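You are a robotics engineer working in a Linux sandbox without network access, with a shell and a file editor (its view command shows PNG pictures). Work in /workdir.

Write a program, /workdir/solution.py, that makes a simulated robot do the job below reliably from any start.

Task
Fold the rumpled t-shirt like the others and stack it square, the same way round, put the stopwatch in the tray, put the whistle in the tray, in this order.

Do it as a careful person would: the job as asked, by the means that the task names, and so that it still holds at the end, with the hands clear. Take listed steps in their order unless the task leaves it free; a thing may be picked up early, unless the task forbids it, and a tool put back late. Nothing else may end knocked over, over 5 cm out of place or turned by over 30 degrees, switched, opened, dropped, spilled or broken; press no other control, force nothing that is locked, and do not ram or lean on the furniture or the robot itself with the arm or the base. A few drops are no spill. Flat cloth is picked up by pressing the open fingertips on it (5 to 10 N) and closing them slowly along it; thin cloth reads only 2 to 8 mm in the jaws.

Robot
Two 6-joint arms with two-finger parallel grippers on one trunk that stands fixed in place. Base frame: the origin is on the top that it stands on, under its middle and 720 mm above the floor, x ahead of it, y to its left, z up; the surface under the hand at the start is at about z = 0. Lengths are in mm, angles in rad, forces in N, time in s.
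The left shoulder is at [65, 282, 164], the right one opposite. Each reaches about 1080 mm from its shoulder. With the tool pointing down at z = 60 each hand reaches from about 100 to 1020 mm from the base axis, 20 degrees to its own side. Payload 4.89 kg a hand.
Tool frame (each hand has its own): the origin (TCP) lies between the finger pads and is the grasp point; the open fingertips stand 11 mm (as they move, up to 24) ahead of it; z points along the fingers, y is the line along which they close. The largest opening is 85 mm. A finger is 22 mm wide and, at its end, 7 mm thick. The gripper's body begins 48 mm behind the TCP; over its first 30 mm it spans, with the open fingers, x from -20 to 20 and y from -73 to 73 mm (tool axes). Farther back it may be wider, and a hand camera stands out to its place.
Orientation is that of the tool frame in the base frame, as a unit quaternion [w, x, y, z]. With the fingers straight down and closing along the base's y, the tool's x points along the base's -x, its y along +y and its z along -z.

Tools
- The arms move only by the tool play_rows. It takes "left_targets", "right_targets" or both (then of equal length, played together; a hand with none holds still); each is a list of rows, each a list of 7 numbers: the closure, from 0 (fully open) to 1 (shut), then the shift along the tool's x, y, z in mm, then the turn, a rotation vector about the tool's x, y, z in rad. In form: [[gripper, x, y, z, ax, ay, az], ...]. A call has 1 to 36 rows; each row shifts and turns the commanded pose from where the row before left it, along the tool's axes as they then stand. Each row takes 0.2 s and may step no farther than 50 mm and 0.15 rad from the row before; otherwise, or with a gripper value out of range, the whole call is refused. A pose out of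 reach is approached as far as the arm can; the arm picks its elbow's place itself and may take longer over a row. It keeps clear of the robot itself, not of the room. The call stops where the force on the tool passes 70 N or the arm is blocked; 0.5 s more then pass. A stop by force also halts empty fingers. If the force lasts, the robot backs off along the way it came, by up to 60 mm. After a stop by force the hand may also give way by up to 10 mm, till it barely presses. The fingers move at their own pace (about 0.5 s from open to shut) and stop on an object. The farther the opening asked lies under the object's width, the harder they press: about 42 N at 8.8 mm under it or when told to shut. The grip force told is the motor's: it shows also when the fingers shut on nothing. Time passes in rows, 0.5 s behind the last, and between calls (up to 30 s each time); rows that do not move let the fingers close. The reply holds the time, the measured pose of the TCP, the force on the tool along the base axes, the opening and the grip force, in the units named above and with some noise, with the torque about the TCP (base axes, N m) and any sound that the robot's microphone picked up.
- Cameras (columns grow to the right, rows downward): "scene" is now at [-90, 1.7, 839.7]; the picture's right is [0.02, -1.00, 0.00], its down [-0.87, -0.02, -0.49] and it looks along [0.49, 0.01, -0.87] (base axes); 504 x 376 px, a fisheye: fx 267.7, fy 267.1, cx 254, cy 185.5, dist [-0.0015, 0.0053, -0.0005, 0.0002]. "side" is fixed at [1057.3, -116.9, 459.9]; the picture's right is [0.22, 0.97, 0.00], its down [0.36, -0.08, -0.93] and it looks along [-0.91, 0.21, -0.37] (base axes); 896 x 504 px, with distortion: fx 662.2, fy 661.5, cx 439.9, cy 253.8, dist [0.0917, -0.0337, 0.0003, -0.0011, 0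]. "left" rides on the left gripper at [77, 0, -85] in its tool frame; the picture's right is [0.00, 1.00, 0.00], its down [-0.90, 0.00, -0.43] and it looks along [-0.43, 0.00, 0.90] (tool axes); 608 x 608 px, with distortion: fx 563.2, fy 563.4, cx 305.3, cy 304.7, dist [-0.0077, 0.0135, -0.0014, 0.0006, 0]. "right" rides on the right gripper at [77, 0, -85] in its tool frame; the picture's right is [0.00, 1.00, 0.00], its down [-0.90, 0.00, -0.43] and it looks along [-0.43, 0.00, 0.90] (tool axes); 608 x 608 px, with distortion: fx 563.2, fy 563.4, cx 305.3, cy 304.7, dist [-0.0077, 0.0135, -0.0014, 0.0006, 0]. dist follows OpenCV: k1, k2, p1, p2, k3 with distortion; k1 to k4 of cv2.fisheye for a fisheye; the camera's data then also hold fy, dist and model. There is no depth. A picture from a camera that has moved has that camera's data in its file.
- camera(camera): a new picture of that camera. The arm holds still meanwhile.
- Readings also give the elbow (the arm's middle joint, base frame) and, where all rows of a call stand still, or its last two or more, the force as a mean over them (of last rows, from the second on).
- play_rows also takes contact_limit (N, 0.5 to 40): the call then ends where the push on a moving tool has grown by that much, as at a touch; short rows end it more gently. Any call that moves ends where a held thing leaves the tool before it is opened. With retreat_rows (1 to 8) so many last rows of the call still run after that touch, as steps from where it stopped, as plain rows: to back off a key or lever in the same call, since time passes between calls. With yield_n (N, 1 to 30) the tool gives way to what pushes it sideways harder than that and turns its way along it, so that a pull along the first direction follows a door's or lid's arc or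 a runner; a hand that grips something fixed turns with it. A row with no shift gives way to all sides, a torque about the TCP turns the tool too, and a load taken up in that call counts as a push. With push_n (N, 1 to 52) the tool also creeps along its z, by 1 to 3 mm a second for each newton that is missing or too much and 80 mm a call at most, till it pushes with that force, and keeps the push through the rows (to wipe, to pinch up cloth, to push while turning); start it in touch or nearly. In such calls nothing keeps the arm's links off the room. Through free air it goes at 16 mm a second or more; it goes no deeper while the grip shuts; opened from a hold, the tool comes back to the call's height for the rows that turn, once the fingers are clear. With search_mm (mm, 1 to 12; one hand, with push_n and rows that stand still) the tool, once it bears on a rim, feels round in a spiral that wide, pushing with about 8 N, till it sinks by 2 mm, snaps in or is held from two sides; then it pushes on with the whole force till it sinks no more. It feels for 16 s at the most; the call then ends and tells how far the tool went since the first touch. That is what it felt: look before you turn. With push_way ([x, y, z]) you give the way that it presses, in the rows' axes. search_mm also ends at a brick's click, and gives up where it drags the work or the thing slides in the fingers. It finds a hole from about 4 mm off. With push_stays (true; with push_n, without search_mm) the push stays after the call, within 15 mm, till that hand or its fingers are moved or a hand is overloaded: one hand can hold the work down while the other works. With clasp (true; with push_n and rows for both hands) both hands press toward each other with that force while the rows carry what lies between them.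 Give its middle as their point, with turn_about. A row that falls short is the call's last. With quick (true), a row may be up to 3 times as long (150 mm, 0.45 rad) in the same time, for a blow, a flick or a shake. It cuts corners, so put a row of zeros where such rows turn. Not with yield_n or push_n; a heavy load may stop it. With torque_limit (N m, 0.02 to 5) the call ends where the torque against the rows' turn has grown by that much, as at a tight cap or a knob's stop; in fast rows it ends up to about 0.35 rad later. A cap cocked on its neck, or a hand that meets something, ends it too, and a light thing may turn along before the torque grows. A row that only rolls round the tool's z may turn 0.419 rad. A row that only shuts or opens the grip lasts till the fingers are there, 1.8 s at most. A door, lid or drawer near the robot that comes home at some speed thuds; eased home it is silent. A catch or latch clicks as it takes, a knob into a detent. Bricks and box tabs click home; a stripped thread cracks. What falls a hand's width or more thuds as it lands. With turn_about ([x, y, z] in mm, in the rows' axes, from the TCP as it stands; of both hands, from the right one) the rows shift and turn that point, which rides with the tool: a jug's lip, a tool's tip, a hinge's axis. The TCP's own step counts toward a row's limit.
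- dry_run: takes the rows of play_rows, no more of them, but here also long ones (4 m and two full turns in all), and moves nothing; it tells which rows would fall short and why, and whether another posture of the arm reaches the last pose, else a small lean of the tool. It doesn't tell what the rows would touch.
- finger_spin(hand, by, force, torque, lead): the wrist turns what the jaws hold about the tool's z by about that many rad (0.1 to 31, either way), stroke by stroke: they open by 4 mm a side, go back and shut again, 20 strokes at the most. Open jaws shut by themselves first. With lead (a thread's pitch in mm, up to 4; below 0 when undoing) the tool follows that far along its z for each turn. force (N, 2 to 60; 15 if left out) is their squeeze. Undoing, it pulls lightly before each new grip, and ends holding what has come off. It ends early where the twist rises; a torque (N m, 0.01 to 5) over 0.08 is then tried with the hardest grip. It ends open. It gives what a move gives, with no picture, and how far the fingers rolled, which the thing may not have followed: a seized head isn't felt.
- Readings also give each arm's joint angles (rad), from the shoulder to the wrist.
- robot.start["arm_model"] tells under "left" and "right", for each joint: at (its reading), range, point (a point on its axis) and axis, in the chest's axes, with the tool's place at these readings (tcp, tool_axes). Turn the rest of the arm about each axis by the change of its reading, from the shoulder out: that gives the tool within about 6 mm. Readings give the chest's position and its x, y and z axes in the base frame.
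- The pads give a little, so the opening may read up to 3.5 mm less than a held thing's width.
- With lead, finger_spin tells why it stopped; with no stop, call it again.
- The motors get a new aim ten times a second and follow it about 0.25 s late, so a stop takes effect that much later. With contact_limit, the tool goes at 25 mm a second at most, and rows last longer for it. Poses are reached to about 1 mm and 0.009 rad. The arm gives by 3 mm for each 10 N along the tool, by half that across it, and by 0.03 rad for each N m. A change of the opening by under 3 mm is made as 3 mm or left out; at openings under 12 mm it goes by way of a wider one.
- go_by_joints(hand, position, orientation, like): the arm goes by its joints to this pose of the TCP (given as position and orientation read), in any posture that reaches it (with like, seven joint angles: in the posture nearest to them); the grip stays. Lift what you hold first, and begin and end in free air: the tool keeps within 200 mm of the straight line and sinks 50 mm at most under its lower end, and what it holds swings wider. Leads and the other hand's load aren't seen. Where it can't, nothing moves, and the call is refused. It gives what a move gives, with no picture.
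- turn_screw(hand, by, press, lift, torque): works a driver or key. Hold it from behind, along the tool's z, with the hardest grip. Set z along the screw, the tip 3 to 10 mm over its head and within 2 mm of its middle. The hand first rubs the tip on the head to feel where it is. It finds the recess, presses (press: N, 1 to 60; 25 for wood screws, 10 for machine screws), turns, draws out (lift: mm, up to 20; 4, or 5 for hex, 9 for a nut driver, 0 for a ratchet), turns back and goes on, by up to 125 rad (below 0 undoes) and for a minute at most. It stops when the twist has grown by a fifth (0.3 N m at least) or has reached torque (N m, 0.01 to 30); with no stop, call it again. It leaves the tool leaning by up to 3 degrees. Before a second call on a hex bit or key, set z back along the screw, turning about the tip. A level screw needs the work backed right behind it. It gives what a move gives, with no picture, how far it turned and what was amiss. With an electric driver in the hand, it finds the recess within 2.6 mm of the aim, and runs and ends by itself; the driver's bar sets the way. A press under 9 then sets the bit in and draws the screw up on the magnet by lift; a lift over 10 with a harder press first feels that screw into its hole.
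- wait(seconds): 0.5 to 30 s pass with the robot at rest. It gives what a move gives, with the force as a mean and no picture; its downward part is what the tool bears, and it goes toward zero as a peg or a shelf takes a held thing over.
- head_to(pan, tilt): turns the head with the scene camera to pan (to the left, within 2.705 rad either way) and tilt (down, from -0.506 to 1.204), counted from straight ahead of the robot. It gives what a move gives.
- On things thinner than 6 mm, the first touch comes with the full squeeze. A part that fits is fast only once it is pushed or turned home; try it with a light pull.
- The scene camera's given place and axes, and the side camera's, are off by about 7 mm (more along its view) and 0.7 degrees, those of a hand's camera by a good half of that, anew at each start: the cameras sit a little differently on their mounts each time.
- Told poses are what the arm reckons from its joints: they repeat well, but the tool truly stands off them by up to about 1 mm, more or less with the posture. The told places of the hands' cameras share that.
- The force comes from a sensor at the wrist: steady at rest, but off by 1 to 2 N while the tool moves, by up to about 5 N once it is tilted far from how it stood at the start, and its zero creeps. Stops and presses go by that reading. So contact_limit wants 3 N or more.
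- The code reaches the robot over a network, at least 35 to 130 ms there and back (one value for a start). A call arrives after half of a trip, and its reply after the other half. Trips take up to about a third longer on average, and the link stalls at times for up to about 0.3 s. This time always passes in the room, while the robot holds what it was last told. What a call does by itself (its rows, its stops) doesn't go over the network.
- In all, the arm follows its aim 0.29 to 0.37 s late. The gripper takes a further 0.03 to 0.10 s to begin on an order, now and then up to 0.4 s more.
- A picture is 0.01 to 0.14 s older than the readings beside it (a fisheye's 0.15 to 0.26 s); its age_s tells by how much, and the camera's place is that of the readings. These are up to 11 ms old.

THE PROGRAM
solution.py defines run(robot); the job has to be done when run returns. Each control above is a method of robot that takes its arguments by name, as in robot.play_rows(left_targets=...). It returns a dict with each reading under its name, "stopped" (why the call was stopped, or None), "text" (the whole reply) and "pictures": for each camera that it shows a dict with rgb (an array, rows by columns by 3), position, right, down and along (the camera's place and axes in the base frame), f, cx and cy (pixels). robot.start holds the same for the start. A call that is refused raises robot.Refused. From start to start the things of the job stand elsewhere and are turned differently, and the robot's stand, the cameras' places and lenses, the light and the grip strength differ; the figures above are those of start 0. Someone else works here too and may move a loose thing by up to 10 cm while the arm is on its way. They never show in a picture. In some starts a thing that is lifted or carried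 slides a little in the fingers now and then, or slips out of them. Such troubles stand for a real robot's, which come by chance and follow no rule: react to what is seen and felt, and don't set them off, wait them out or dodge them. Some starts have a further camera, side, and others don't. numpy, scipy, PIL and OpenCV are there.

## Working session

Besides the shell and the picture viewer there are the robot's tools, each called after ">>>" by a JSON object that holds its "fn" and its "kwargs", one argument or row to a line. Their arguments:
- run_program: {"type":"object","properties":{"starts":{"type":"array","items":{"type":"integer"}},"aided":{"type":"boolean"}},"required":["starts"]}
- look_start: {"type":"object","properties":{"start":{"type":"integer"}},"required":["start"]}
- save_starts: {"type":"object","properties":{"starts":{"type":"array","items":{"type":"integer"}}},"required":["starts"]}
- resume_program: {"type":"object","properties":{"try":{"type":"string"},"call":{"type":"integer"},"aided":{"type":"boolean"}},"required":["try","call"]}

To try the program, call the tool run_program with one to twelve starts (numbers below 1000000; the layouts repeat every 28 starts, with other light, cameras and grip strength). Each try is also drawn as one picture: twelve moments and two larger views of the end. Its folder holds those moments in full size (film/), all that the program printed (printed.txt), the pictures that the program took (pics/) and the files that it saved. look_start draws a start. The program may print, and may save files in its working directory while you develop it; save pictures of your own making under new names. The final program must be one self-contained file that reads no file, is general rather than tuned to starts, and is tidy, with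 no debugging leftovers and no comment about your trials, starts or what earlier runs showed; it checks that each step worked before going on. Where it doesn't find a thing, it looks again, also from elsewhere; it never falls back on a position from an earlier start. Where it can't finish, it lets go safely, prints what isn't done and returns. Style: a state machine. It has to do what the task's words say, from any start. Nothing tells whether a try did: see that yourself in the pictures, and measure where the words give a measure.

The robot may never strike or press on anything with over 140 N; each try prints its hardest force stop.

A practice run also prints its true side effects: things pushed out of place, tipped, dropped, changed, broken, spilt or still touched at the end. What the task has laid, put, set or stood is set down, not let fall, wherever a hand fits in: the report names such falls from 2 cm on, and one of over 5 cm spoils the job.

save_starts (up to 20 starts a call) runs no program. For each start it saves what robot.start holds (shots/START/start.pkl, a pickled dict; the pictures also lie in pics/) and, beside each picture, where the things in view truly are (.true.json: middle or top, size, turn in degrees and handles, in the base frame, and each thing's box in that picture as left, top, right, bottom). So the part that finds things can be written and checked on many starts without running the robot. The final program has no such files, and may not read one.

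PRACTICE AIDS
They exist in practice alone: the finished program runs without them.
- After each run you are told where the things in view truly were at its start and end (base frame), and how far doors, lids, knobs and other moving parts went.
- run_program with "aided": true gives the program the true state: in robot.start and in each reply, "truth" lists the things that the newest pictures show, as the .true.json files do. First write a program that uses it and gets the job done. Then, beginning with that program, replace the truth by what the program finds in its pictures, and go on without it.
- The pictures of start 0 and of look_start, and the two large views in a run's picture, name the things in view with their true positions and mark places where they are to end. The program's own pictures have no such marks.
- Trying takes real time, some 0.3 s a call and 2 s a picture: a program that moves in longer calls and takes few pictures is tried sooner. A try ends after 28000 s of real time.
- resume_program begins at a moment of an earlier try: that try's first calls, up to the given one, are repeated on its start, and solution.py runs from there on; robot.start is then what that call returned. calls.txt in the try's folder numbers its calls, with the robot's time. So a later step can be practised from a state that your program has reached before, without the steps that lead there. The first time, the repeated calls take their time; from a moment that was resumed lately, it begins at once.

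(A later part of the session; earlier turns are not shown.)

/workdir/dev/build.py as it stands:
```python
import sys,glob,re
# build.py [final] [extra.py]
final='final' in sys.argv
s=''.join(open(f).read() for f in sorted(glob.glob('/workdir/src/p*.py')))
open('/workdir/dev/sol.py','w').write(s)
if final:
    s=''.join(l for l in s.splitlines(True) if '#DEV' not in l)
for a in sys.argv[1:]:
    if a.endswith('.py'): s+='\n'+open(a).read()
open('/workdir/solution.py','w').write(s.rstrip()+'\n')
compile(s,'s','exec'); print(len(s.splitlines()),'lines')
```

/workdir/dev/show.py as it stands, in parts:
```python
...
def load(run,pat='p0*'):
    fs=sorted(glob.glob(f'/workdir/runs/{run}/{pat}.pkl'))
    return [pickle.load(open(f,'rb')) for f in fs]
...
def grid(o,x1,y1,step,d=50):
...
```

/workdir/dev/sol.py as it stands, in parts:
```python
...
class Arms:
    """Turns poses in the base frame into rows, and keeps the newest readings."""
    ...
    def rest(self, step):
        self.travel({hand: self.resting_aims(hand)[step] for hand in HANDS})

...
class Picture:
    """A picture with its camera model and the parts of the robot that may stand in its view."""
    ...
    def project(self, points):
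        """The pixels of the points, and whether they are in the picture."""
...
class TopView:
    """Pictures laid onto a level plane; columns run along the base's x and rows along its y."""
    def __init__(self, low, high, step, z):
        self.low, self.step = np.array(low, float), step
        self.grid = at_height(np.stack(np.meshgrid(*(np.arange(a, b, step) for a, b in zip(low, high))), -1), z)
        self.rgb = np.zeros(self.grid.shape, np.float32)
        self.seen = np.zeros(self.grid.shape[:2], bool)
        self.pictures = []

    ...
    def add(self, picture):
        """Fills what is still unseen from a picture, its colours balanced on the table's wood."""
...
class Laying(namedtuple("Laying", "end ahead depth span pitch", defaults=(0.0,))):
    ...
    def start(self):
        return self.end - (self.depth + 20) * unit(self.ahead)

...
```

```bash
cd /workdir; ls; ls shots | wc -l; ls dev; ls runs | tail -20; cat src/p1_kin.py
```

```text
dev
pics
runs
shots
solution.py
src
src_012
src_017
src_024
src_026
start0
v
28
base.py
build.py
dbg1.py
dump.py
e1.py
e2.py
e20.py
e3.py
e4.py
e5.py
e6.py
e7.py
e8.py
e9.py
ed.py
ex.py
fake.py
force.py
items.py
kin.py
last.py
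lay.py
lib.py
m.py
mont.py
off.py
pat.py
pm.py
r.sh
refit.py
s1.py
s2.py
s2.sh
shirt.py
show.py
sol.py
st.py
sub.py
sum.sh
sv.sh
t.py
t1.py
v.py
vt.py
030_start5
030_start6
030_start9
031_start16
032_start70
032_start71
032_start72
032_start73
032_start74
032_start75
032_start76
032_start78
032_start79
032_start80
032_start81
032_start83
033_start58
033_start63
033_start68
033_start77

# ---------------------------------------------------------------- the arms' geometry

HANDS = ("left", "right")
OTHER = {"left": "right", "right": "left"}
MIRROR = {"left": np.array([1.0, -1.0, 1.0]), "right": np.ones(3)}
UP = np.array([0.0, 0.0, 1.0])
SHOULDER = np.array([60.0, -420.0, 164.0])
UPPER_ARM, FOREARM, SIDE_STEP, WRIST, TOOL = 425.0, 392.0, 134.0, 100.0, 242.0
JOINT_RANGE = np.array([[-2.96, 2.96], [-1.65, 1.95], [0.03, 2.86], [-1.15, 4.76], [0.25, 2.9], [-3.05, 3.05]])
LINKS = np.array([[9, 0], [0, 1], [1, 2], [2, 3], [3, 4], [4, 5], [5, 6], [6, 7], [8, 8], [10, 11]])
LINK_RADII = np.array([70.0, 65, 55, 62, 45, 48, 48, 48, 25, 25])
MAST = np.array([[[0.0, 0, 0], [-90, 0, 840]], [[0, 0, 40], [60, 0, 90]]])
MAST_RADII = np.array([40.0, 20.0])
CAMERA_PLACE = np.array([77.0, 0.0, -85.0])
CAMERA_AXES = np.array([[0, 1, 0], [-0.9026, 0, -0.4305], [-0.4305, 0, 0.9026]])
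WIDE, FENCE_HEIGHT = 85.0, 290.0


def swing_axes(swing):
    zero = np.zeros_like(swing)
    return np.stack([np.cos(swing), np.sin(swing), zero], -1), np.stack([-np.sin(swing), np.cos(swing), zero], -1)


def pose_of_joints(hand, joints):
    swing, lift, elbow, bend, side, roll = joints
    out, across = swing_axes(swing)
    pitch = bend - lift - elbow
    wrist = math.cos(pitch) * out + math.sin(pitch) * UP
    z = math.cos(side) * across + math.sin(side) * (math.sin(pitch) * out - math.cos(pitch) * UP)
    x = -math.cos(roll) * wrist - math.sin(roll) * np.cross(z, wrist)
    place = SHOULDER + SIDE_STEP * across + WRIST * wrist + TOOL * z
    for length, angle in ((UPPER_ARM, lift), (FOREARM, lift + elbow)):
        place = place + length * (math.sin(angle) * out + math.cos(angle) * UP)
    x, z = x * MIRROR[hand], z * MIRROR[hand]
    return place * MIRROR[hand], np.stack([x, np.cross(z, x), z], 1)


def resting_pose(hand, swing, roll):
    return pose_of_joints(hand, (swing, -0.05, 1.85, 1.8, math.pi / 2, roll))


def distances(first, second, samples=7):
    """Distances between the segments (..., n, 2, 3) and the segments (..., m, 2, 3), as (..., n, m)."""
    start = second[..., None, :, 0, :]
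    along = second[..., None, :, 1, :] - start
    squared = dot(along, along) + 1e-6
    nearest = np.inf
    for t in np.linspace(0, 1, samples):
        offset = ((1 - t) * first[..., 0, :] + t * first[..., 1, :])[..., None, :] - start
        offset = offset - np.clip(dot(offset, along) / squared, 0, 1)[..., None] * along
        nearest = np.minimum(nearest, dot(offset, offset))
    return np.sqrt(nearest)


class Postures:
    """One arm at many tool poses: its joints, its links, and the mm that it has to spare at each."""

    fence = math.inf  # Beyond this x, the things of another table may stand up to the fence's height.

    def __init__(self, hand, places, frames):
        self.places, self.frames = np.reshape(places, (-1, 3)), np.reshape(frames, (-1, 3, 3))
        place, x, z = (v * MIRROR[hand] for v in (self.places, self.frames[..., 0], self.frames[..., 2]))
        flange = place - TOOL * z
        offset = flange - SHOULDER
        radius = norm(offset[:, :2])
        swing = np.arctan2(offset[:, 1], offset[:, 0]) - np.arcsin(SIDE_STEP / np.maximum(radius, SIDE_STEP))
        out, across = swing_axes(swing)
        pitch = np.arctan2(dot(z, out), -z[:, 2])
        wrist = np.cos(pitch)[:, None] * out + np.sin(pitch)[:, None] * UP
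        knuckle = flange - WRIST * wrist
        far, high = dot(knuckle - SHOULDER, out), knuckle[:, 2] - SHOULDER[2]
        cosine = np.clip((far**2 + high**2 - UPPER_ARM**2 - FOREARM**2) / (2 * UPPER_ARM * FOREARM), -1, 1)
        bend = np.arccos(cosine)
        lift = np.arctan2(far, high) - np.arctan2(FOREARM * np.sin(bend), UPPER_ARM + FOREARM * cosine)
        roll = np.arctan2(dot(np.cross(-wrist, x), z), -dot(wrist, x))
        side = np.arccos(np.clip(dot(z, across), -1, 1))
        self.joints = np.stack([swing, lift, bend, pitch + lift + bend, side, roll], -1)
        elbow = SHOULDER + UPPER_ARM * (np.sin(lift)[:, None] * out + np.cos(lift)[:, None] * UP)
        shoulder, jaw = np.broadcast_to(SHOULDER, place.shape), 45 * np.cross(z, x)
        points = np.stack([shoulder, shoulder + 138 * across, elbow + 138 * across, elbow + 7 * across,
                           knuckle - 127 * across, knuckle, flange, place - 60 * z, place + 77 * x - 95 * z,
                           shoulder * [1, 1, 0], place - 10 * z + jaw, place - 10 * z - jaw], 1) * MIRROR[hand]
        self.links = points[:, LINKS]
        slack = np.minimum(self.joints - JOINT_RANGE[:, 0], JOINT_RANGE[:, 1] - self.joints).min(1)
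        mast = distances(self.links[:, :9], MAST) - LINK_RADII[:9, None] - MAST_RADII
        own = distances(self.links[:, 5:9], self.links[:, :3], 4) - LINK_RADII[5:9, None] - LINK_RADII[:3]
        outer = np.concatenate([points[:, 4:9], place[:, None]], 1)
        beyond = np.maximum(self.fence - outer[..., 0], outer[..., 2] - FENCE_HEIGHT).min(1) - 45
        self.spare = np.min([400 * slack - 20, radius - 160, UPPER_ARM + FOREARM - 8 - np.hypot(far, np.maximum(high, 190)),
                             mast.min((1, 2)), own.min((1, 2)) - 45, points[:, 8, 2] - 35, beyond], 0)

    def gaps(self, other, mine=slice(None), theirs=slice(None)):
        """The mm to spare between the two arms, for each pair of their postures."""
        apart = distances(self.links[mine, None, 2:], other.links[None, theirs, 1:])
        return (apart - LINK_RADII[2:, None] - LINK_RADII[1:]).min((2, 3)) - 42


def postures_at(hand, poses):
    return Postures(hand, [pose[0] for pose in poses], [pose[1] for pose in poses])


def crossing(hand, places):
    """The cost of reaching over to the other arm's side."""
    return np.maximum(0, places[..., 1] * MIRROR[hand][1]) / 120


def finger_frames(ahead, lean, pitch, flipped):
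    """Fingers down and closing along `ahead`; their tips pitch toward `ahead` and lean to its left."""
    ahead, lean, pitch = np.broadcast_arrays(ahead, lean, pitch)
    tilt = Rotation.from_euler("ZYX", np.stack([ahead, -pitch, lean], -1), degrees=True)
    return (tilt * Rotation.from_euler("ZY", [90 + 180 * flipped, 180], degrees=True)).as_matrix()


def tool_place(tips, frames, gap):
    """Where the TCP is when the fingertips stand around `tips`, with their lowest edge at its height."""
    reach = math.sqrt(57.15**2 - (gap / 2 - 6)**2) - 32.8
    raised = 9 * np.abs(frames[..., 2, 0]) + (gap / 2 + 7) * np.abs(frames[..., 2, 1])
    return tips + raised[..., None] * UP - reach * frames[..., 2]


# A station on a way: the fingertips of one or two hands, the heading that they close along,
# the pitch that they should have, and how much that pitch matters.
Station = namedtuple("Station", "tips ahead pitch weight", defaults=(0.0, 1.0))
Way = namedtuple("Way", "grips poses spare cost")
UPRIGHT = 300.0
LEANS, PITCHES = (grid.ravel() for grid in np.meshgrid([-39.0, -26, -13, 0, 13, 26, 39], np.arange(-45.0, 46, 15)))
TILT_CHANGE = ((LEANS[:, None] - LEANS)**2 + (PITCHES[:, None] - PITCHES)**2 / 2) / 900


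def crowding(spare):
    return np.maximum(0, 20 - spare) / 8 + np.maximum(0, 2 - spare)


def plan_way(stations, rolls, holding):
    """Picks hands, sides for their cameras and tilts so that the arms have room at all stations.

    `rolls` are the wrists' present angles; `holding` maps a fingertip point's index to a grip
    (hand, flipped) that is given already.
    """
    count = len(stations[0].tips)
    choices = [tuple(zip(hands, flips)) for hands in itertools.permutations(HANDS, count)
               for flips in itertools.product((0, 1), repeat=count)]
    choices = [choice for choice in choices if all(choice[i][:len(grip)] == grip for i, grip in holding.items())]
    tracks = {}
    for index, (hand, flipped) in {entry for choice in choices for entry in enumerate(choice)}:
        track = []
        for station in stations:
            frames = finger_frames(np.broadcast_to(station.ahead, count)[index], LEANS, PITCHES, flipped)
            postures = Postures(hand, tool_place(np.array(station.tips[index]), frames, 0), frames)
            cost = (LEANS / 30)**2 + station.weight * ((PITCHES - station.pitch) / 30)**2 + crowding(postures.spare)
            if not track:
                cost += 0.3 * np.abs(postures.joints[:, 5] - rolls[hand]) + (count == 1) * crossing(hand, postures.places)
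            kept = np.argsort(cost)[:24]
            track.append((postures, kept, cost[kept]))
        tracks[index, (hand, flipped)] = track
    return min((best_tilts(choice, [tracks[entry] for entry in enumerate(choice)]) for choice in choices),
               key=lambda way: way.cost)


def best_tilts(grips, tracks):
    """The cheapest run of tilts along the stations, by dynamic programming."""
    def change(track, k):
        (before, kept_before, _), (after, kept, _) = track[k - 1], track[k]
        jump = np.abs(before.joints[kept_before, None, 5] - after.joints[kept, 5]) > 2.6
        return TILT_CHANGE[np.ix_(kept_before, kept)] + 500 * jump

    paired, idle = len(tracks) == 2, OTHER[grips[0][0]]
    aside = postures_at(idle, [resting_pose(idle, swing, 0) for swing in (0.05, -0.7)])
    totals, gaps = [], []
    for k, station in enumerate(zip(*tracks)):
        (first, kept, cost), (second, other_kept, other_cost) = station[0], station[-1]
        gaps.append(first.gaps(second, kept, other_kept) if paired else first.gaps(aside, kept).max(1, keepdims=True))
        total = cost[:, None] + crowding(gaps[-1]) + (other_cost if paired else 0)
        if totals:
            reached = (totals[-1][:, None] + change(tracks[0], k)[..., None]).min(0)
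            total = total + ((reached[..., None] + change(tracks[1], k)).min(1) if paired else reached)
        totals.append(total)
    poses, spare, onward = [], 200.0, 0
    for k in reversed(range(len(totals))):
        picks = np.unravel_index(np.argmin(totals[k] + onward), totals[k].shape)
        poses.insert(0, {})
        for (hand, _), track, pick in zip(grips, tracks, picks):
            postures, kept, _ = track[k]
            poses[0][hand] = postures.places[kept[pick]], postures.frames[kept[pick]]
            spare = min(spare, postures.spare[kept[pick]], gaps[k][picks])
        if k:
            onward = change(tracks[0], k)[:, picks[0], None] + (change(tracks[1], k)[:, picks[1]] if paired else 0)
    cost = totals[-1].min()
    return Way(grips, poses, spare if cost < 400 else -200.0, cost)


def in_hand_picture(x, y):
    """Whether these directions (over the distance along the view) are in a hand's picture, beside its open fingers."""
    return (np.abs(x) < 0.52) & (np.abs(y) < 0.52) & ((np.abs(x) < 0.33) | (y < 0.14))


def plan_view(hand, points, present, other, taken):
    """A pose from which the hand's camera sees all the points, near and from above, and its cost.

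    It leaves room for the `other` arm in one of its postures, and keeps away from the camera places `taken` before.
    """
    centre = (points.min(0) + points.max(0)) / 2
    nearest = max(230.0, 1.7 * norm(points - centre).max())
    slants = [(0, 0)] + list(itertools.product(range(0, 360, 60), (12, 25, 40)))
    angles = np.array([(way, 180 - slant, roll) for way, slant in slants for roll in range(0, 360, 30)])
    ranges = np.repeat(nearest * np.array([1.0, 1.15, 1.35]), len(angles))
    angles = np.tile(angles, (3, 1))
    cameras = Rotation.from_euler("ZYZ", angles, degrees=True).as_matrix()
    eyes = centre - ranges[:, None] * cameras[..., 2]
    frames = cameras @ CAMERA_AXES
    postures = Postures(hand, eyes - frames @ CAMERA_PLACE, frames)
    local = (points - eyes[:, None]) @ cameras
    rays = np.stack(np.broadcast_arrays(eyes[:, None], points), 2)
    hidden = (distances(postures.links[:, :5], rays) < LINK_RADII[:5, None] + 10).any(1)
    missed = hidden | ~in_hand_picture(local[..., 0] / local[..., 2], local[..., 1] / local[..., 2])
    travel = np.abs(postures.joints - present.joints).max(1)
    cost = 25 * missed.mean(1) + ((180 - angles[:, 1]) / 16)**2 + 2 * ranges / nearest + 0.8 * travel
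    cost += crowding(postures.spare - 10) + np.maximum(0, 125 - postures.places[:, 2]) + crossing(hand, postures.places)
    for eye in taken:
        cost += 12 * (norm(eyes - eye) < 0.3 * nearest)
    kept = np.argsort(cost)[:1500 // len(other.places)]
    cost[kept] += crowding(postures.gaps(other, kept).max(1) - 10)
    best = kept[np.argmin(cost[kept])]
    return (postures.places[best], Rotation.from_matrix(frames[best]).as_matrix()), cost[best]
```

```bash
cd /workdir; cat dev/lib.py | head -60; cat dev/lay.py | head -40; ls shots/7 shots/7/pics; cat dev/s2.sh; cat dev/m.py
```

```text
import math
import time
import pickle
import cv2
import numpy as np
from scipy.spatial.transform import Rotation as Rot, Slerp

HANDS = ("left", "right")


class View:
    """A picture with its camera model."""

    def __init__(self, pic):
        self.rgb = np.asarray(pic["rgb"])
        self.pos = np.array(pic["position"], float)
        self.axes = np.array([pic["right"], pic["down"], pic["along"]], float)
        self.f = np.array([pic["f"], pic.get("fy", pic["f"])], float)
        self.c = np.array([pic["cx"], pic["cy"]], float)
        self.fisheye = pic.get("model") == "fisheye"
        self.dist = np.zeros(5)
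        given = np.ravel(pic.get("dist", []))
        self.dist[:len(given)] = given

    def project(self, points):
        q = (np.asarray(points, float) - self.pos) @ self.axes.T
        k = self.dist
        if self.fisheye:
            r = np.hypot(q[..., 0], q[..., 1]) + 1e-9
            t = np.arctan2(r, q[..., 2])
            s = t * (1 + k[0] * t**2 + k[1] * t**4 + k[2] * t**6 + k[3] * t**8) / r
            n = q[..., :2] * s[..., None]
        else:
            z = np.maximum(q[..., 2], 1e-3)
            x, y = np.clip(q[..., 0] / z, -1.2, 1.2), np.clip(q[..., 1] / z, -1.2, 1.2)
            r2 = x * x + y * y
            s = 1 + k[0] * r2 + k[1] * r2**2 + k[4] * r2**3
            n = np.stack([x * s + 2 * k[2] * x * y + k[3] * (r2 + 2 * x * x),
                          y * s + k[2] * (r2 + 2 * y * y) + 2 * k[3] * x * y], -1)
        return n * self.f + self.c

    def rays(self, pixels):
        p = np.asarray(pixels, float).reshape(-1, 1, 2)
        K = np.array([[self.f[0], 0, self.c[0]], [0, self.f[1], self.c[1]], [0, 0, 1]])
        if self.fisheye:
            n = cv2.fisheye.undistortPoints(p, K, self.dist[:4])
        else:
            n = cv2.undistortPoints(p, K, self.dist)
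        d = np.c_[n.reshape(-1, 2), np.ones(len(p))] @ self.axes
        return d / np.linalg.norm(d, axis=1, keepdims=True)

    def on_plane(self, pixels, z):
        d = self.rays(pixels)
        return self.pos + d * ((z - self.pos[2]) / d[:, 2:3])

    def ortho(self, x0, x1, y0, y1, step, z=0.0):
        xs = np.arange(x1, x0, -step)
        ys = np.arange(y1, y0, -step)
        X, Y = np.meshgrid(xs, ys, indexing="ij")
        uv = self.project(np.stack([X, Y, np.full_like(X, z, dtype=float)], -1)).astype(np.float32)
import json,glob
def layout(s):
    T={}
    for f in glob.glob(f'/workdir/shots/{s}/pics/*.true.json'):
        for t in json.load(open(f))['things']:
            n=t['name']
            if n=='folded team t-shirt' and t['centre'][2]<20: continue
            T[n[:4]]=t; t.setdefault('centre',t.get('top'))
    return T
shots/7:
pics
start.pkl

shots/7/pics:
000_left.json
000_left.png
000_left.true.json
000_right.json
000_right.png
000_right.true.json
000_scene.json
000_scene.png
000_scene.true.json
000_side.json
000_side.png
000_side.true.json
for d in $(ls -dv runs/$1*); do printf "\n%s: " ${d#runs/}; grep -E "STATE|SETBACK|lane|  spread |  flat|  halved|STACK" $d/log.txt | awk '/^STATE/{if($2!="inspect"&&$2!="pat_down"&&$2!="set_down"&&$2!="look_over"&&$2!="survey")printf "%s@%d ",$2,$3; next}/lane/{printf "lane %d ",$2; next}/  spread/{printf "%s ",$2; next}/  flat/{printf "(%s) ",$7; next}/SETBACK/{printf "!%s! ",substr($0,9,50); next}{gsub(/\.[0-9]+/,""); sub(/creases.*/,""); printf "%s",$0}'; done; echo
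"""m.py RUN[,RUN]: true stack measures in the true pile frame"""
import sys,glob,re,pickle,numpy as np,math
sys.path.insert(0,'/workdir/dev')
from lay import layout
from sol import Placement,wrap
for run in sys.argv[1].split(','):
  for d in sorted(glob.glob(f'/workdir/runs/{run}_*'),key=lambda x:int(x.split('start')[1])):
    fs=sorted(glob.glob(d+'/p*check_stack_*t.pkl'))
    if not fs: print(d[-12:],'no stack'); continue
    T=pickle.load(open(fs[-1],'rb'))['truth']
    if not T: continue
    r=[t for t in T if 'rumpled' in t['name']][0]
    L=layout(int(d.split('start')[1])%28).get('fold')
    ps=[t for t in T if 'folded' in t['name'] and t['centre'][2]>20] or [L]
    p=ps[0]
    if p is None: print('no pile'); continue
    key=[k for k in p if 'turn' in k or 'yaw' in k][0]
    F=Placement(np.array(p['centre'][:2]),p[key]-90)
    f=lambda a:np.round(F.pattern(np.array(a)[...,:2])).astype(int).tolist()
    log=open(d+'/log.txt').read()
    side=re.findall(r'stack from.*side (\S+)',log)
    C=sorted(f(r['corners']),key=lambda c:(c[0]>0,c[1]>0))
    est=re.findall(r'found pile \[(\S+), (\S+)\] (\S+)',log)[-1]
    print(d[-11:],side[-1:],'corners',C,'neck',f(r['neck']),'hem',f(r['own_corners'][:2]),'mid',f(r['centre']),'z',r['top_z'],'est',f([float(est[0]),float(est[1])]),round(wrap(float(est[2])-F.angle),1),re.findall(r'\{.*\}',log)[0])
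```

```bash
cd /workdir; python3 dev/build.py; cat > dev/wide.py <<'E'
import sys,pickle,numpy as np,cv2
sys.path.insert(0,'dev')
import sol
from sol import *
class R:
    pass
ims=[]
for s in range(28):
    r=R(); r.start=pickle.load(open(f'shots/{s}/start.pkl','rb'))
    arms=Arms(r)
    p=Picture('scene',r.start['pictures']['scene'],arms)
    top=TopView((-100,-1100),(900,1100),6.0,0)
    px,ins=p.project(top.grid)
    im=cv2.remap(p.rgb,px,None,cv2.INTER_LINEAR)[...,::-1].transpose(1,0,2)[::-1,::-1].copy()
    for y in (-900,-600,-300,0,300,600,900):
        c=int((1100-y)/6); im[:8,c]=(0,0,255)
    cv2.putText(im,str(s),(5,25),0,0.7,(0,255,0),2)
    ims.append(im)
cv2.imwrite('v/a.png',np.vstack([np.hstack(ims[i:i+4]) for i in range(0,28,4)]))
E
python3 dev/wide.py
```

```text
1671 lines
```

View /workdir/v/a.png

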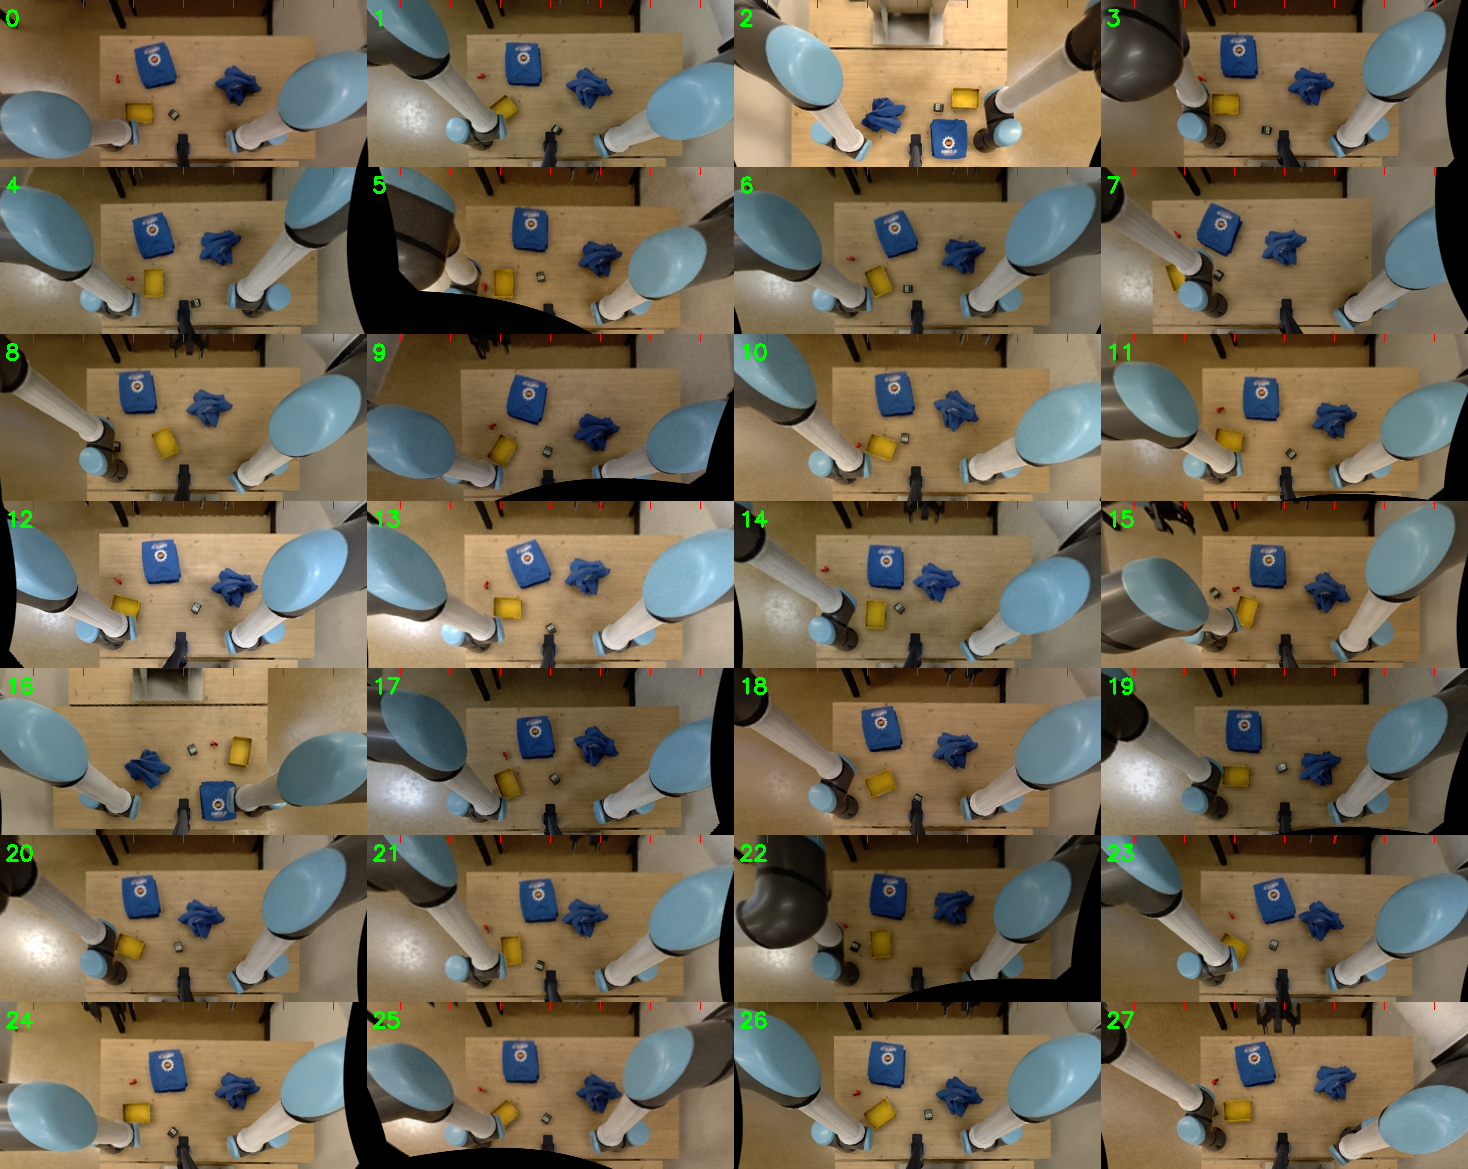

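```bash
cd /workdir; cp -r src src_033; ls runs/033_start63 | head -30; grep -n "TROUBLE" -B3 runs/033_start63/log.txt | head -40; grep -n "TROUBLE" -B2 runs/033_start68/log.txt | head -30
```

```text
calls.txt
d005_inspect.png
d009_inspect.png
d011_inspect.png
d014_inspect.png
d016_inspect.png
d018_inspect.png
d036_inspect.png
d048_inspect.png
d060_inspect.png
d072_inspect.png
d084_inspect.png
d096_inspect.png
d108_inspect.png
film
film.png
log.txt
p001_survey_scene.pkl
p002_survey_left.pkl
p003_survey_scene.pkl
p004_survey_scene.pkl
p005_inspect_right.pkl
p006_hang_out_side.pkl
p007_hang_out_left.pkl
p008_hang_out_side.pkl
p009_inspect_right.pkl
p010_spread_side.pkl
p011_inspect_right.pkl
p012_spread_side.pkl
p013_inspect_right.pkl
157-  routes [-17.0, 20.0] 17
158-  rows 17 t 237.3 | l [550.0, 273.0, 136.0] [0.2, 0.2, -0.4] 23.2 | r [382.0, -64.0, 258.0] [0.6, 1.1, -0.1] 25.9
159-  rows 2 t 241.0 | l [551.0, 274.0, 74.0] [0.1, 0.4, 2.9] 23.2
160:  TROUBLE stopped in row 2 (left hand): the force on the tool changed by as much as was asked; the commanded pose now lies on the row's line, as far along as the tool got
--
162-  plan (('left', 0),) spare 131.03 cost 0.08
163-  rows 4 t 243.7 | l [614.0, 420.0, 134.0] [0.2, -0.2, -0.7] 23.2 | r [382.0, -64.0, 258.0] [0.7, 1.0, 0.0] 25.9
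164-  rows 2 t 247.2 | l [614.0, 420.0, 74.0] [0.6, 0.1, 3.1] 23.2
165:  TROUBLE stopped in row 2 (left hand): the force on the tool changed by as much as was asked; the commanded pose now lies on the row's line, as far along as the tool got
--
182-  picture 24 left
183-  T tail hem apart 109.41 [[495, -493, 2], [407, -428, 1], [408, -332, 1], [513, -558, -5]] [474.0, -457.0, 3.0] 195.0 [[520.0, -546.0, 2.0], [414.0, -320.0, 10.0], [361.0, -384.0, 9.0], [438.0, -586.0, 20.0]]
184-  rows 6 t 282.1 | r [474.0, -538.0, 106.0] [0.1, 0.7, -0.4] 6.5
185:  TROUBLE stopped in row 6 (right hand): the arm was blocked; the commanded pose is now the measured one
186-SETBACK stopped in row 6 (right hand): the arm was blocked; the commanded pose is now the measured one
187-  rows 17 t 283.3 | r [474.0, -537.0, 136.0] [0.6, 0.6, -0.4] 6.5
188:  TROUBLE stopped in row 3 (right hand): the arm was blocked; the commanded pose is now the measured one
189-  rows 5 t 284.8 | r [473.0, -536.0, 143.0] [-0.2, -0.3, -0.6] 26.5
190:  TROUBLE stopped in row 5 (right hand): the arm was blocked; the commanded pose is now the measured one
--
218-STATE hang_out 318.0
219-  plan (('right', 1),) spare 27.52 cost 3.13
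220-  rows 11 t 320.3 | l [499.0, 234.0, 474.0] [0.1, -2.0, -0.9] 85.3 | r [474.0, -583.0, 380.0] [1.1, 0.4, 0.1] 56.4
221:  TROUBLE stopped in row 6 (right hand): the arm was blocked; the commanded pose is now the measured one
--
250-STATE hang_out 353.8
251-  plan (('right', 1),) spare 27.52 cost 3.64
252-  rows 22 t 356.5 | l [500.0, 232.0, 474.0] [-0.2, -1.5, -1.1] 85.3 | r [465.0, -594.0, 416.0] [0.9, 0.7, 0.3] 55.6
253:  TROUBLE stopped in row 8 (right hand): the force on the tool passed its limit at 70 N (the readings are from after the stop); the commanded pose is now the measured one
--
282-STATE hang_out 390.6
283-  plan (('right', 1),) spare 27.52 cost 3.64
284-  rows 22 t 393.3 | l [500.0, 233.0, 474.0] [0.0, -1.7, -0.9] 85.3 | r [462.0, -594.0, 425.0] [0.4, 0.4, -0.3] 56.7
285:  TROUBLE stopped in row 8 (right hand): the force on the tool passed its limit at 70 N (the readings are from after the stop); the commanded pose is now the measured one
--
314-STATE hang_out 425.7
315-  plan (('right', 1),) spare 27.52 cost 3.65
316-  rows 22 t 428.4 | l [500.0, 233.0, 474.0] [0.1, -2.0, -1.4] 85.3 | r [466.0, -596.0, 415.0] [0.5, 1.6, -0.4] 55.6
317:  TROUBLE stopped in row 8 (right hand): the force on the tool passed its limit at 70 N (the readings are from after the stop); the commanded pose is now the measured one
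--
160-  rows 11 t 242.2 | l [603.0, 59.0, 136.0] [0.0, 0.5, -0.5] 22.9 | r [384.0, -64.0, 259.0] [-0.7, 0.2, -0.2] 26.3
161-  rows 2 t 245.8 | l [604.0, 59.0, 76.0] [0.0, 1.1, 3.5] 22.9
162:  TROUBLE stopped in row 2 (left hand): the force on the tool changed by as much as was asked; the commanded pose now lies on the row's line, as far along as the tool got
--
165-  rows 4 t 248.6 | l [580.0, 218.0, 134.0] [1.1, -0.3, 0.1] 22.9 | r [384.0, -64.0, 259.0] [-0.2, 0.0, -0.4] 26.3
166-  rows 2 t 252.1 | l [581.0, 217.0, 75.0] [-0.8, 0.9, 3.6] 22.9
167:  TROUBLE stopped in row 2 (left hand): the force on the tool changed by as much as was asked; the commanded pose now lies on the row's line, as far along as the tool got
--
192-  picture 24 right
193-  rows 6 t 293.3 | l [440.0, -282.0, 336.0] [1.7, -0.4, 0.1] 85.1 | r [486.0, -794.0, 292.0] [0.2, 1.5, 0.4] 85.1
194:  TROUBLE stopped in row 6 (right hand): the arm was blocked (hand on something outside); the commanded pose is now the measured one
--
221-  picture 29 right
222-  rows 7 t 339.1 | l [474.0, -222.0, 332.0] [1.7, -0.1, 1.0] 85.1 | r [475.0, -768.0, 339.0] [-0.2, 1.3, -0.4] 85.1
223:  TROUBLE stopped in row 7 (right hand): the force on the tool passed its limit at 70 N (the readings are from after the stop); the commanded pose is now the measured one
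--
297-  rows 1 t 446.1 | l [688.0, -230.0, 472.0] [2.6, -2.2, -1.6] 6.3 | r [706.0, -563.0, 471.0] [-0.9, 1.2, -0.5] 3.3
298-  rows 1 t 447.3 | l [689.0, -219.0, 473.0] [2.5, -0.9, -1.9] 0.0 | r [706.0, -574.0, 471.0] [-0.7, 0.4, -1.1] 3.3
299:  TROUBLE stopped in row 1 (left hand): the held thing left the tool; the commanded pose is now the measured one
300-SETBACK stopped in row 1 (left hand): the held thing left the tool; the commanded pose is now the measured one
301-  rows 24 t 448.4 | l [689.0, -220.0, 539.0] [2.9, -0.6, -1.1] 0.0 | r [706.0, -573.0, 529.0] [-0.3, -0.4, -1.4] 3.3 right hand out of reach, approached as far as the arm can: row 2 (row 2: joint 3 at its end (1 is at the shoulder); short by 8.0 mm and 0.0 rad)
302:  TROUBLE an arm fell short
303-  rows 5 t 450.1 | l [620.0, -197.0, 608.0] [2.9, -1.2, -0.6] 20.0
304-  rows 6 t 451.7 | r [704.0, -572.0, 532.0] [-0.7, 0.2, 0.0] 23.7 right hand out of reach, approached as far as the arm can: row 4 (row 4: joint 3 at its end (1 is at the shoulder); short by 33.0 mm and 0.0 rad)
305:  TROUBLE an arm fell short
```

```bash
cd /workdir; cat > dev/wide2.py <<'E'
import sys,pickle,glob,numpy as np,cv2
sys.path.insert(0,'dev')
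from sol import *
ims=[]; seen=set()
for d in sorted(glob.glob('runs/03[0-3]_*'),reverse=True):
    s=int(d.split('start')[1])
    fs=sorted(glob.glob(d+'/p*survey_scene.pkl'))
    if s%28 in seen or len(fs)<3: continue
    seen.add(s%28)
    p=Picture.__new__(Picture); p.__dict__.update(pickle.load(open(fs[2],'rb'))['vars'])
    top=TopView((-100,-1100),(900,1100),5.0,0).add(p)
    im=np.clip(top.rgb,0,255).astype(np.uint8)[...,::-1].transpose(1,0,2)[::-1,::-1].copy()
    for y in (-900,-600,-300,0,300,600,900):
        c=int((1100-y)/5); im[:8,c]=(0,0,255)
    cv2.putText(im,f'{s} L{s%28}',(5,25),0,0.7,(0,255,0),2)
    ims.append(im)
print(len(ims))
while len(ims)%3: ims.append(ims[0]*0)
cv2.imwrite('v/a.png',np.vstack([np.hstack(ims[i:i+3]) for i in range(0,min(18,len(ims)),3)]))
E
python3 dev/wide2.py
```

```text
23
```

View /workdir/v/a.png

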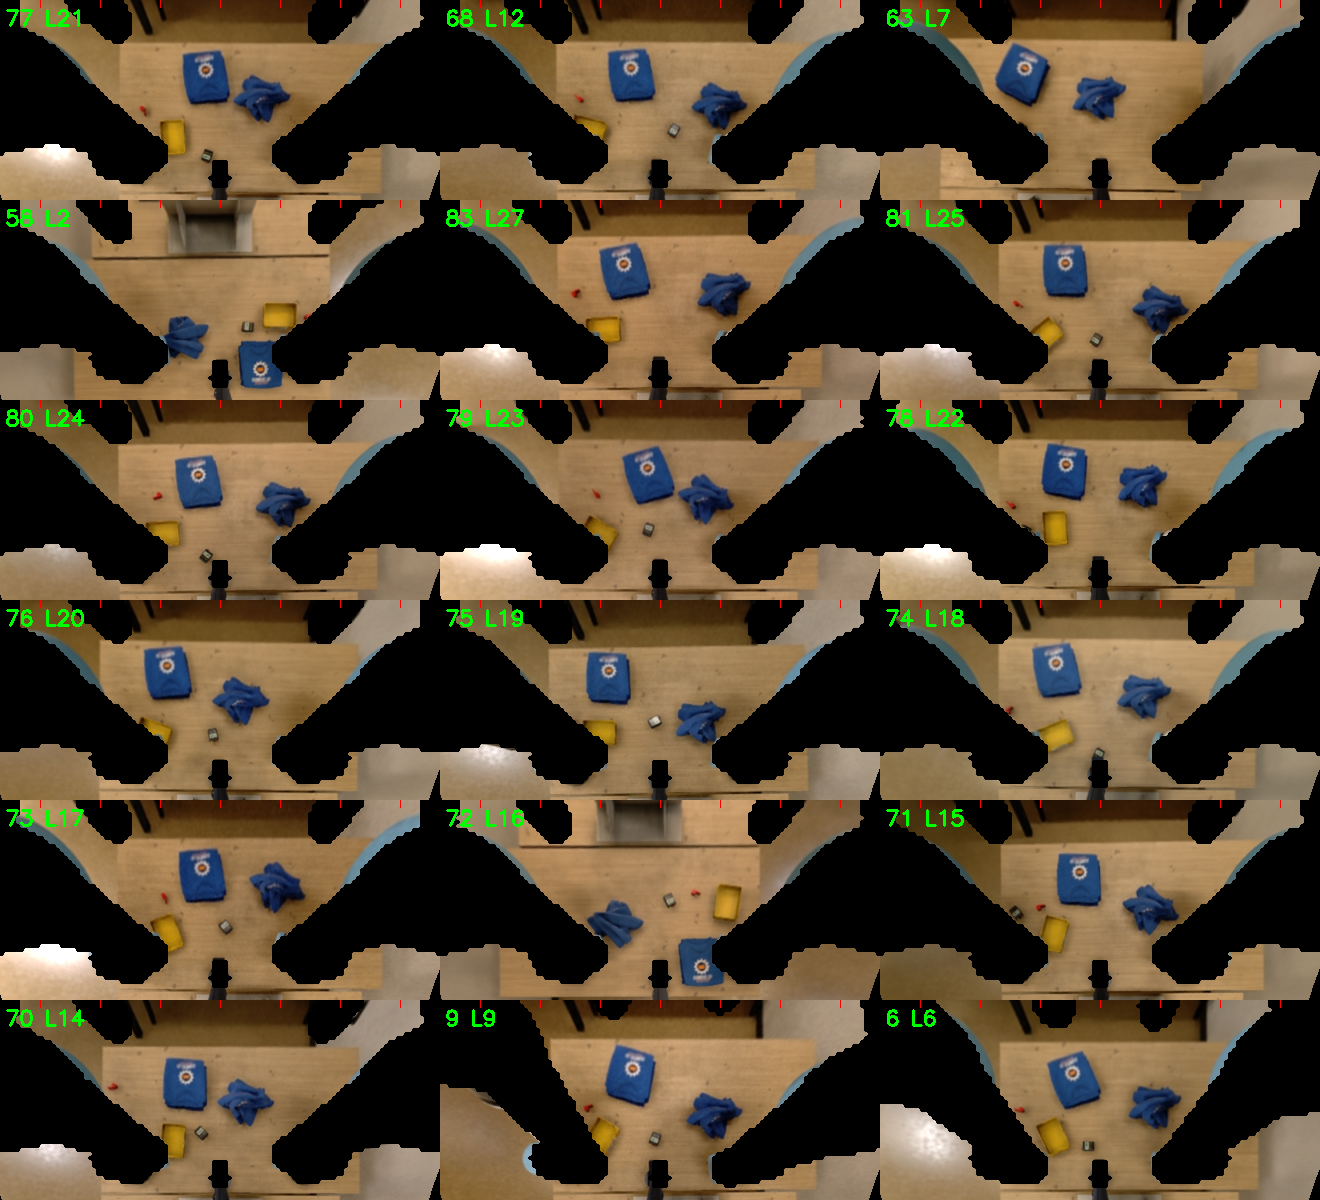

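```bash
cd /workdir; cat > dev/side.py <<'E'
import sys,pickle,glob,re,numpy as np,cv2
sys.path.insert(0,'dev')
from sol import *
out={}
for d in sorted(glob.glob('runs/0[23]*_*')):
    s=int(d.split('start')[1])
    fs=sorted(glob.glob(d+'/p*survey_scene.pkl'))
    if len(fs)<3: continue
    try:
        p=Picture.__new__(Picture); p.__dict__.update(pickle.load(open(fs[2],'rb'))['vars'])
    except Exception as e: continue
    side=1 if s%28 in (2,16) else -1
    ys=sorted((side*440,side*1000))
    try: top=TopView((-40,ys[0]),(90,ys[1]),3.0,0).add(p)
    except Exception as e: continue
    r,_,b=cv2.split(top.rgb)
    pale=np.ma.median(np.ma.array(np.log((b+5)/(r+5)),mask=~top.seen),1)
    step=side*(pale[10:]-pale[:-10])
    k=np.ma.argmax(step); rest=step.copy(); rest[max(0,k-12):k+12]=0
    out.setdefault(s%28,[]).append(f"{d[5:8]}:{side*top.grid[5+k,0,1]:.0f}({step.max():.2f}/{rest.max():.2f})")
for k in sorted(out): print(k,*out[k])
E
python3 dev/side.py
```

```text
0 024:793(0.29/0.03) 028:793(0.29/0.03)
1 021:985(--/0.00) 022:985(--/0.00) 023:985(--/0.00) 026:796(0.29/0.07) 028:985(--/0.00)
2 026:758(0.22/0.02) 028:755(0.24/0.03) 033:728(0.28/0.06)
3 024:694(0.32/0.06) 026:985(--/0.00)
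4 021:808(0.28/0.03) 022:808(0.29/0.03) 023:808(0.28/0.03) 026:793(0.34/0.05) 030:808(0.28/0.03)
5 021:787(0.29/0.02) 026:787(0.27/0.02) 030:787(0.28/0.02)
6 030:793(0.28/0.08)
7 021:523(0.25/0.04) 022:523(0.24/0.04) 023:523(0.25/0.04) 024:526(0.24/0.04) 026:979(0.01/0.01) 033:511(0.32/0.08)
8 021:697(0.30/0.02) 022:697(0.30/0.02) 023:697(0.30/0.02) 026:703(0.31/0.02)
9 030:784(0.30/0.03)
10 030:790(0.29/0.03)
11 030:985(--/0.00)
12 021:781(0.26/0.02) 022:781(0.26/0.02) 023:781(0.26/0.02) 024:781(0.27/0.02) 033:778(0.31/0.03)
13 030:793(0.26/0.03)
14 032:700(0.28/0.07)
15 032:820(0.28/0.03)
16 026:809(0.34/0.06) 028:788(0.30/0.03) 030:455(--/0.00) 032:800(0.24/0.03)
17 032:814(0.33/0.04)
18 026:817(0.37/0.04) 032:778(0.26/0.02)
19 021:745(0.36/0.05) 032:745(0.29/0.06)
20 032:688(0.35/0.02)
21 021:799(0.27/0.09) 022:799(0.27/0.09) 023:796(0.26/0.08) 024:802(0.26/0.08) 033:808(0.30/0.04)
22 032:775(0.33/0.06)
23 032:790(0.30/0.03)
24 032:790(0.29/0.03)
25 032:790(0.33/0.02)
26 024:799(0.26/0.02)
27 026:985(--/0.00) 032:811(0.32/0.03)/workdir/dev/side.py:20: FutureWarning: Format strings passed to MaskedConstant are ignored, but in future may error or produce different behavior
  out.setdefault(s%28,[]).append(f"{d[5:8]}:{side*top.grid[5+k,0,1]:.0f}({step.max():.2f}/{rest.max():.2f})")
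```

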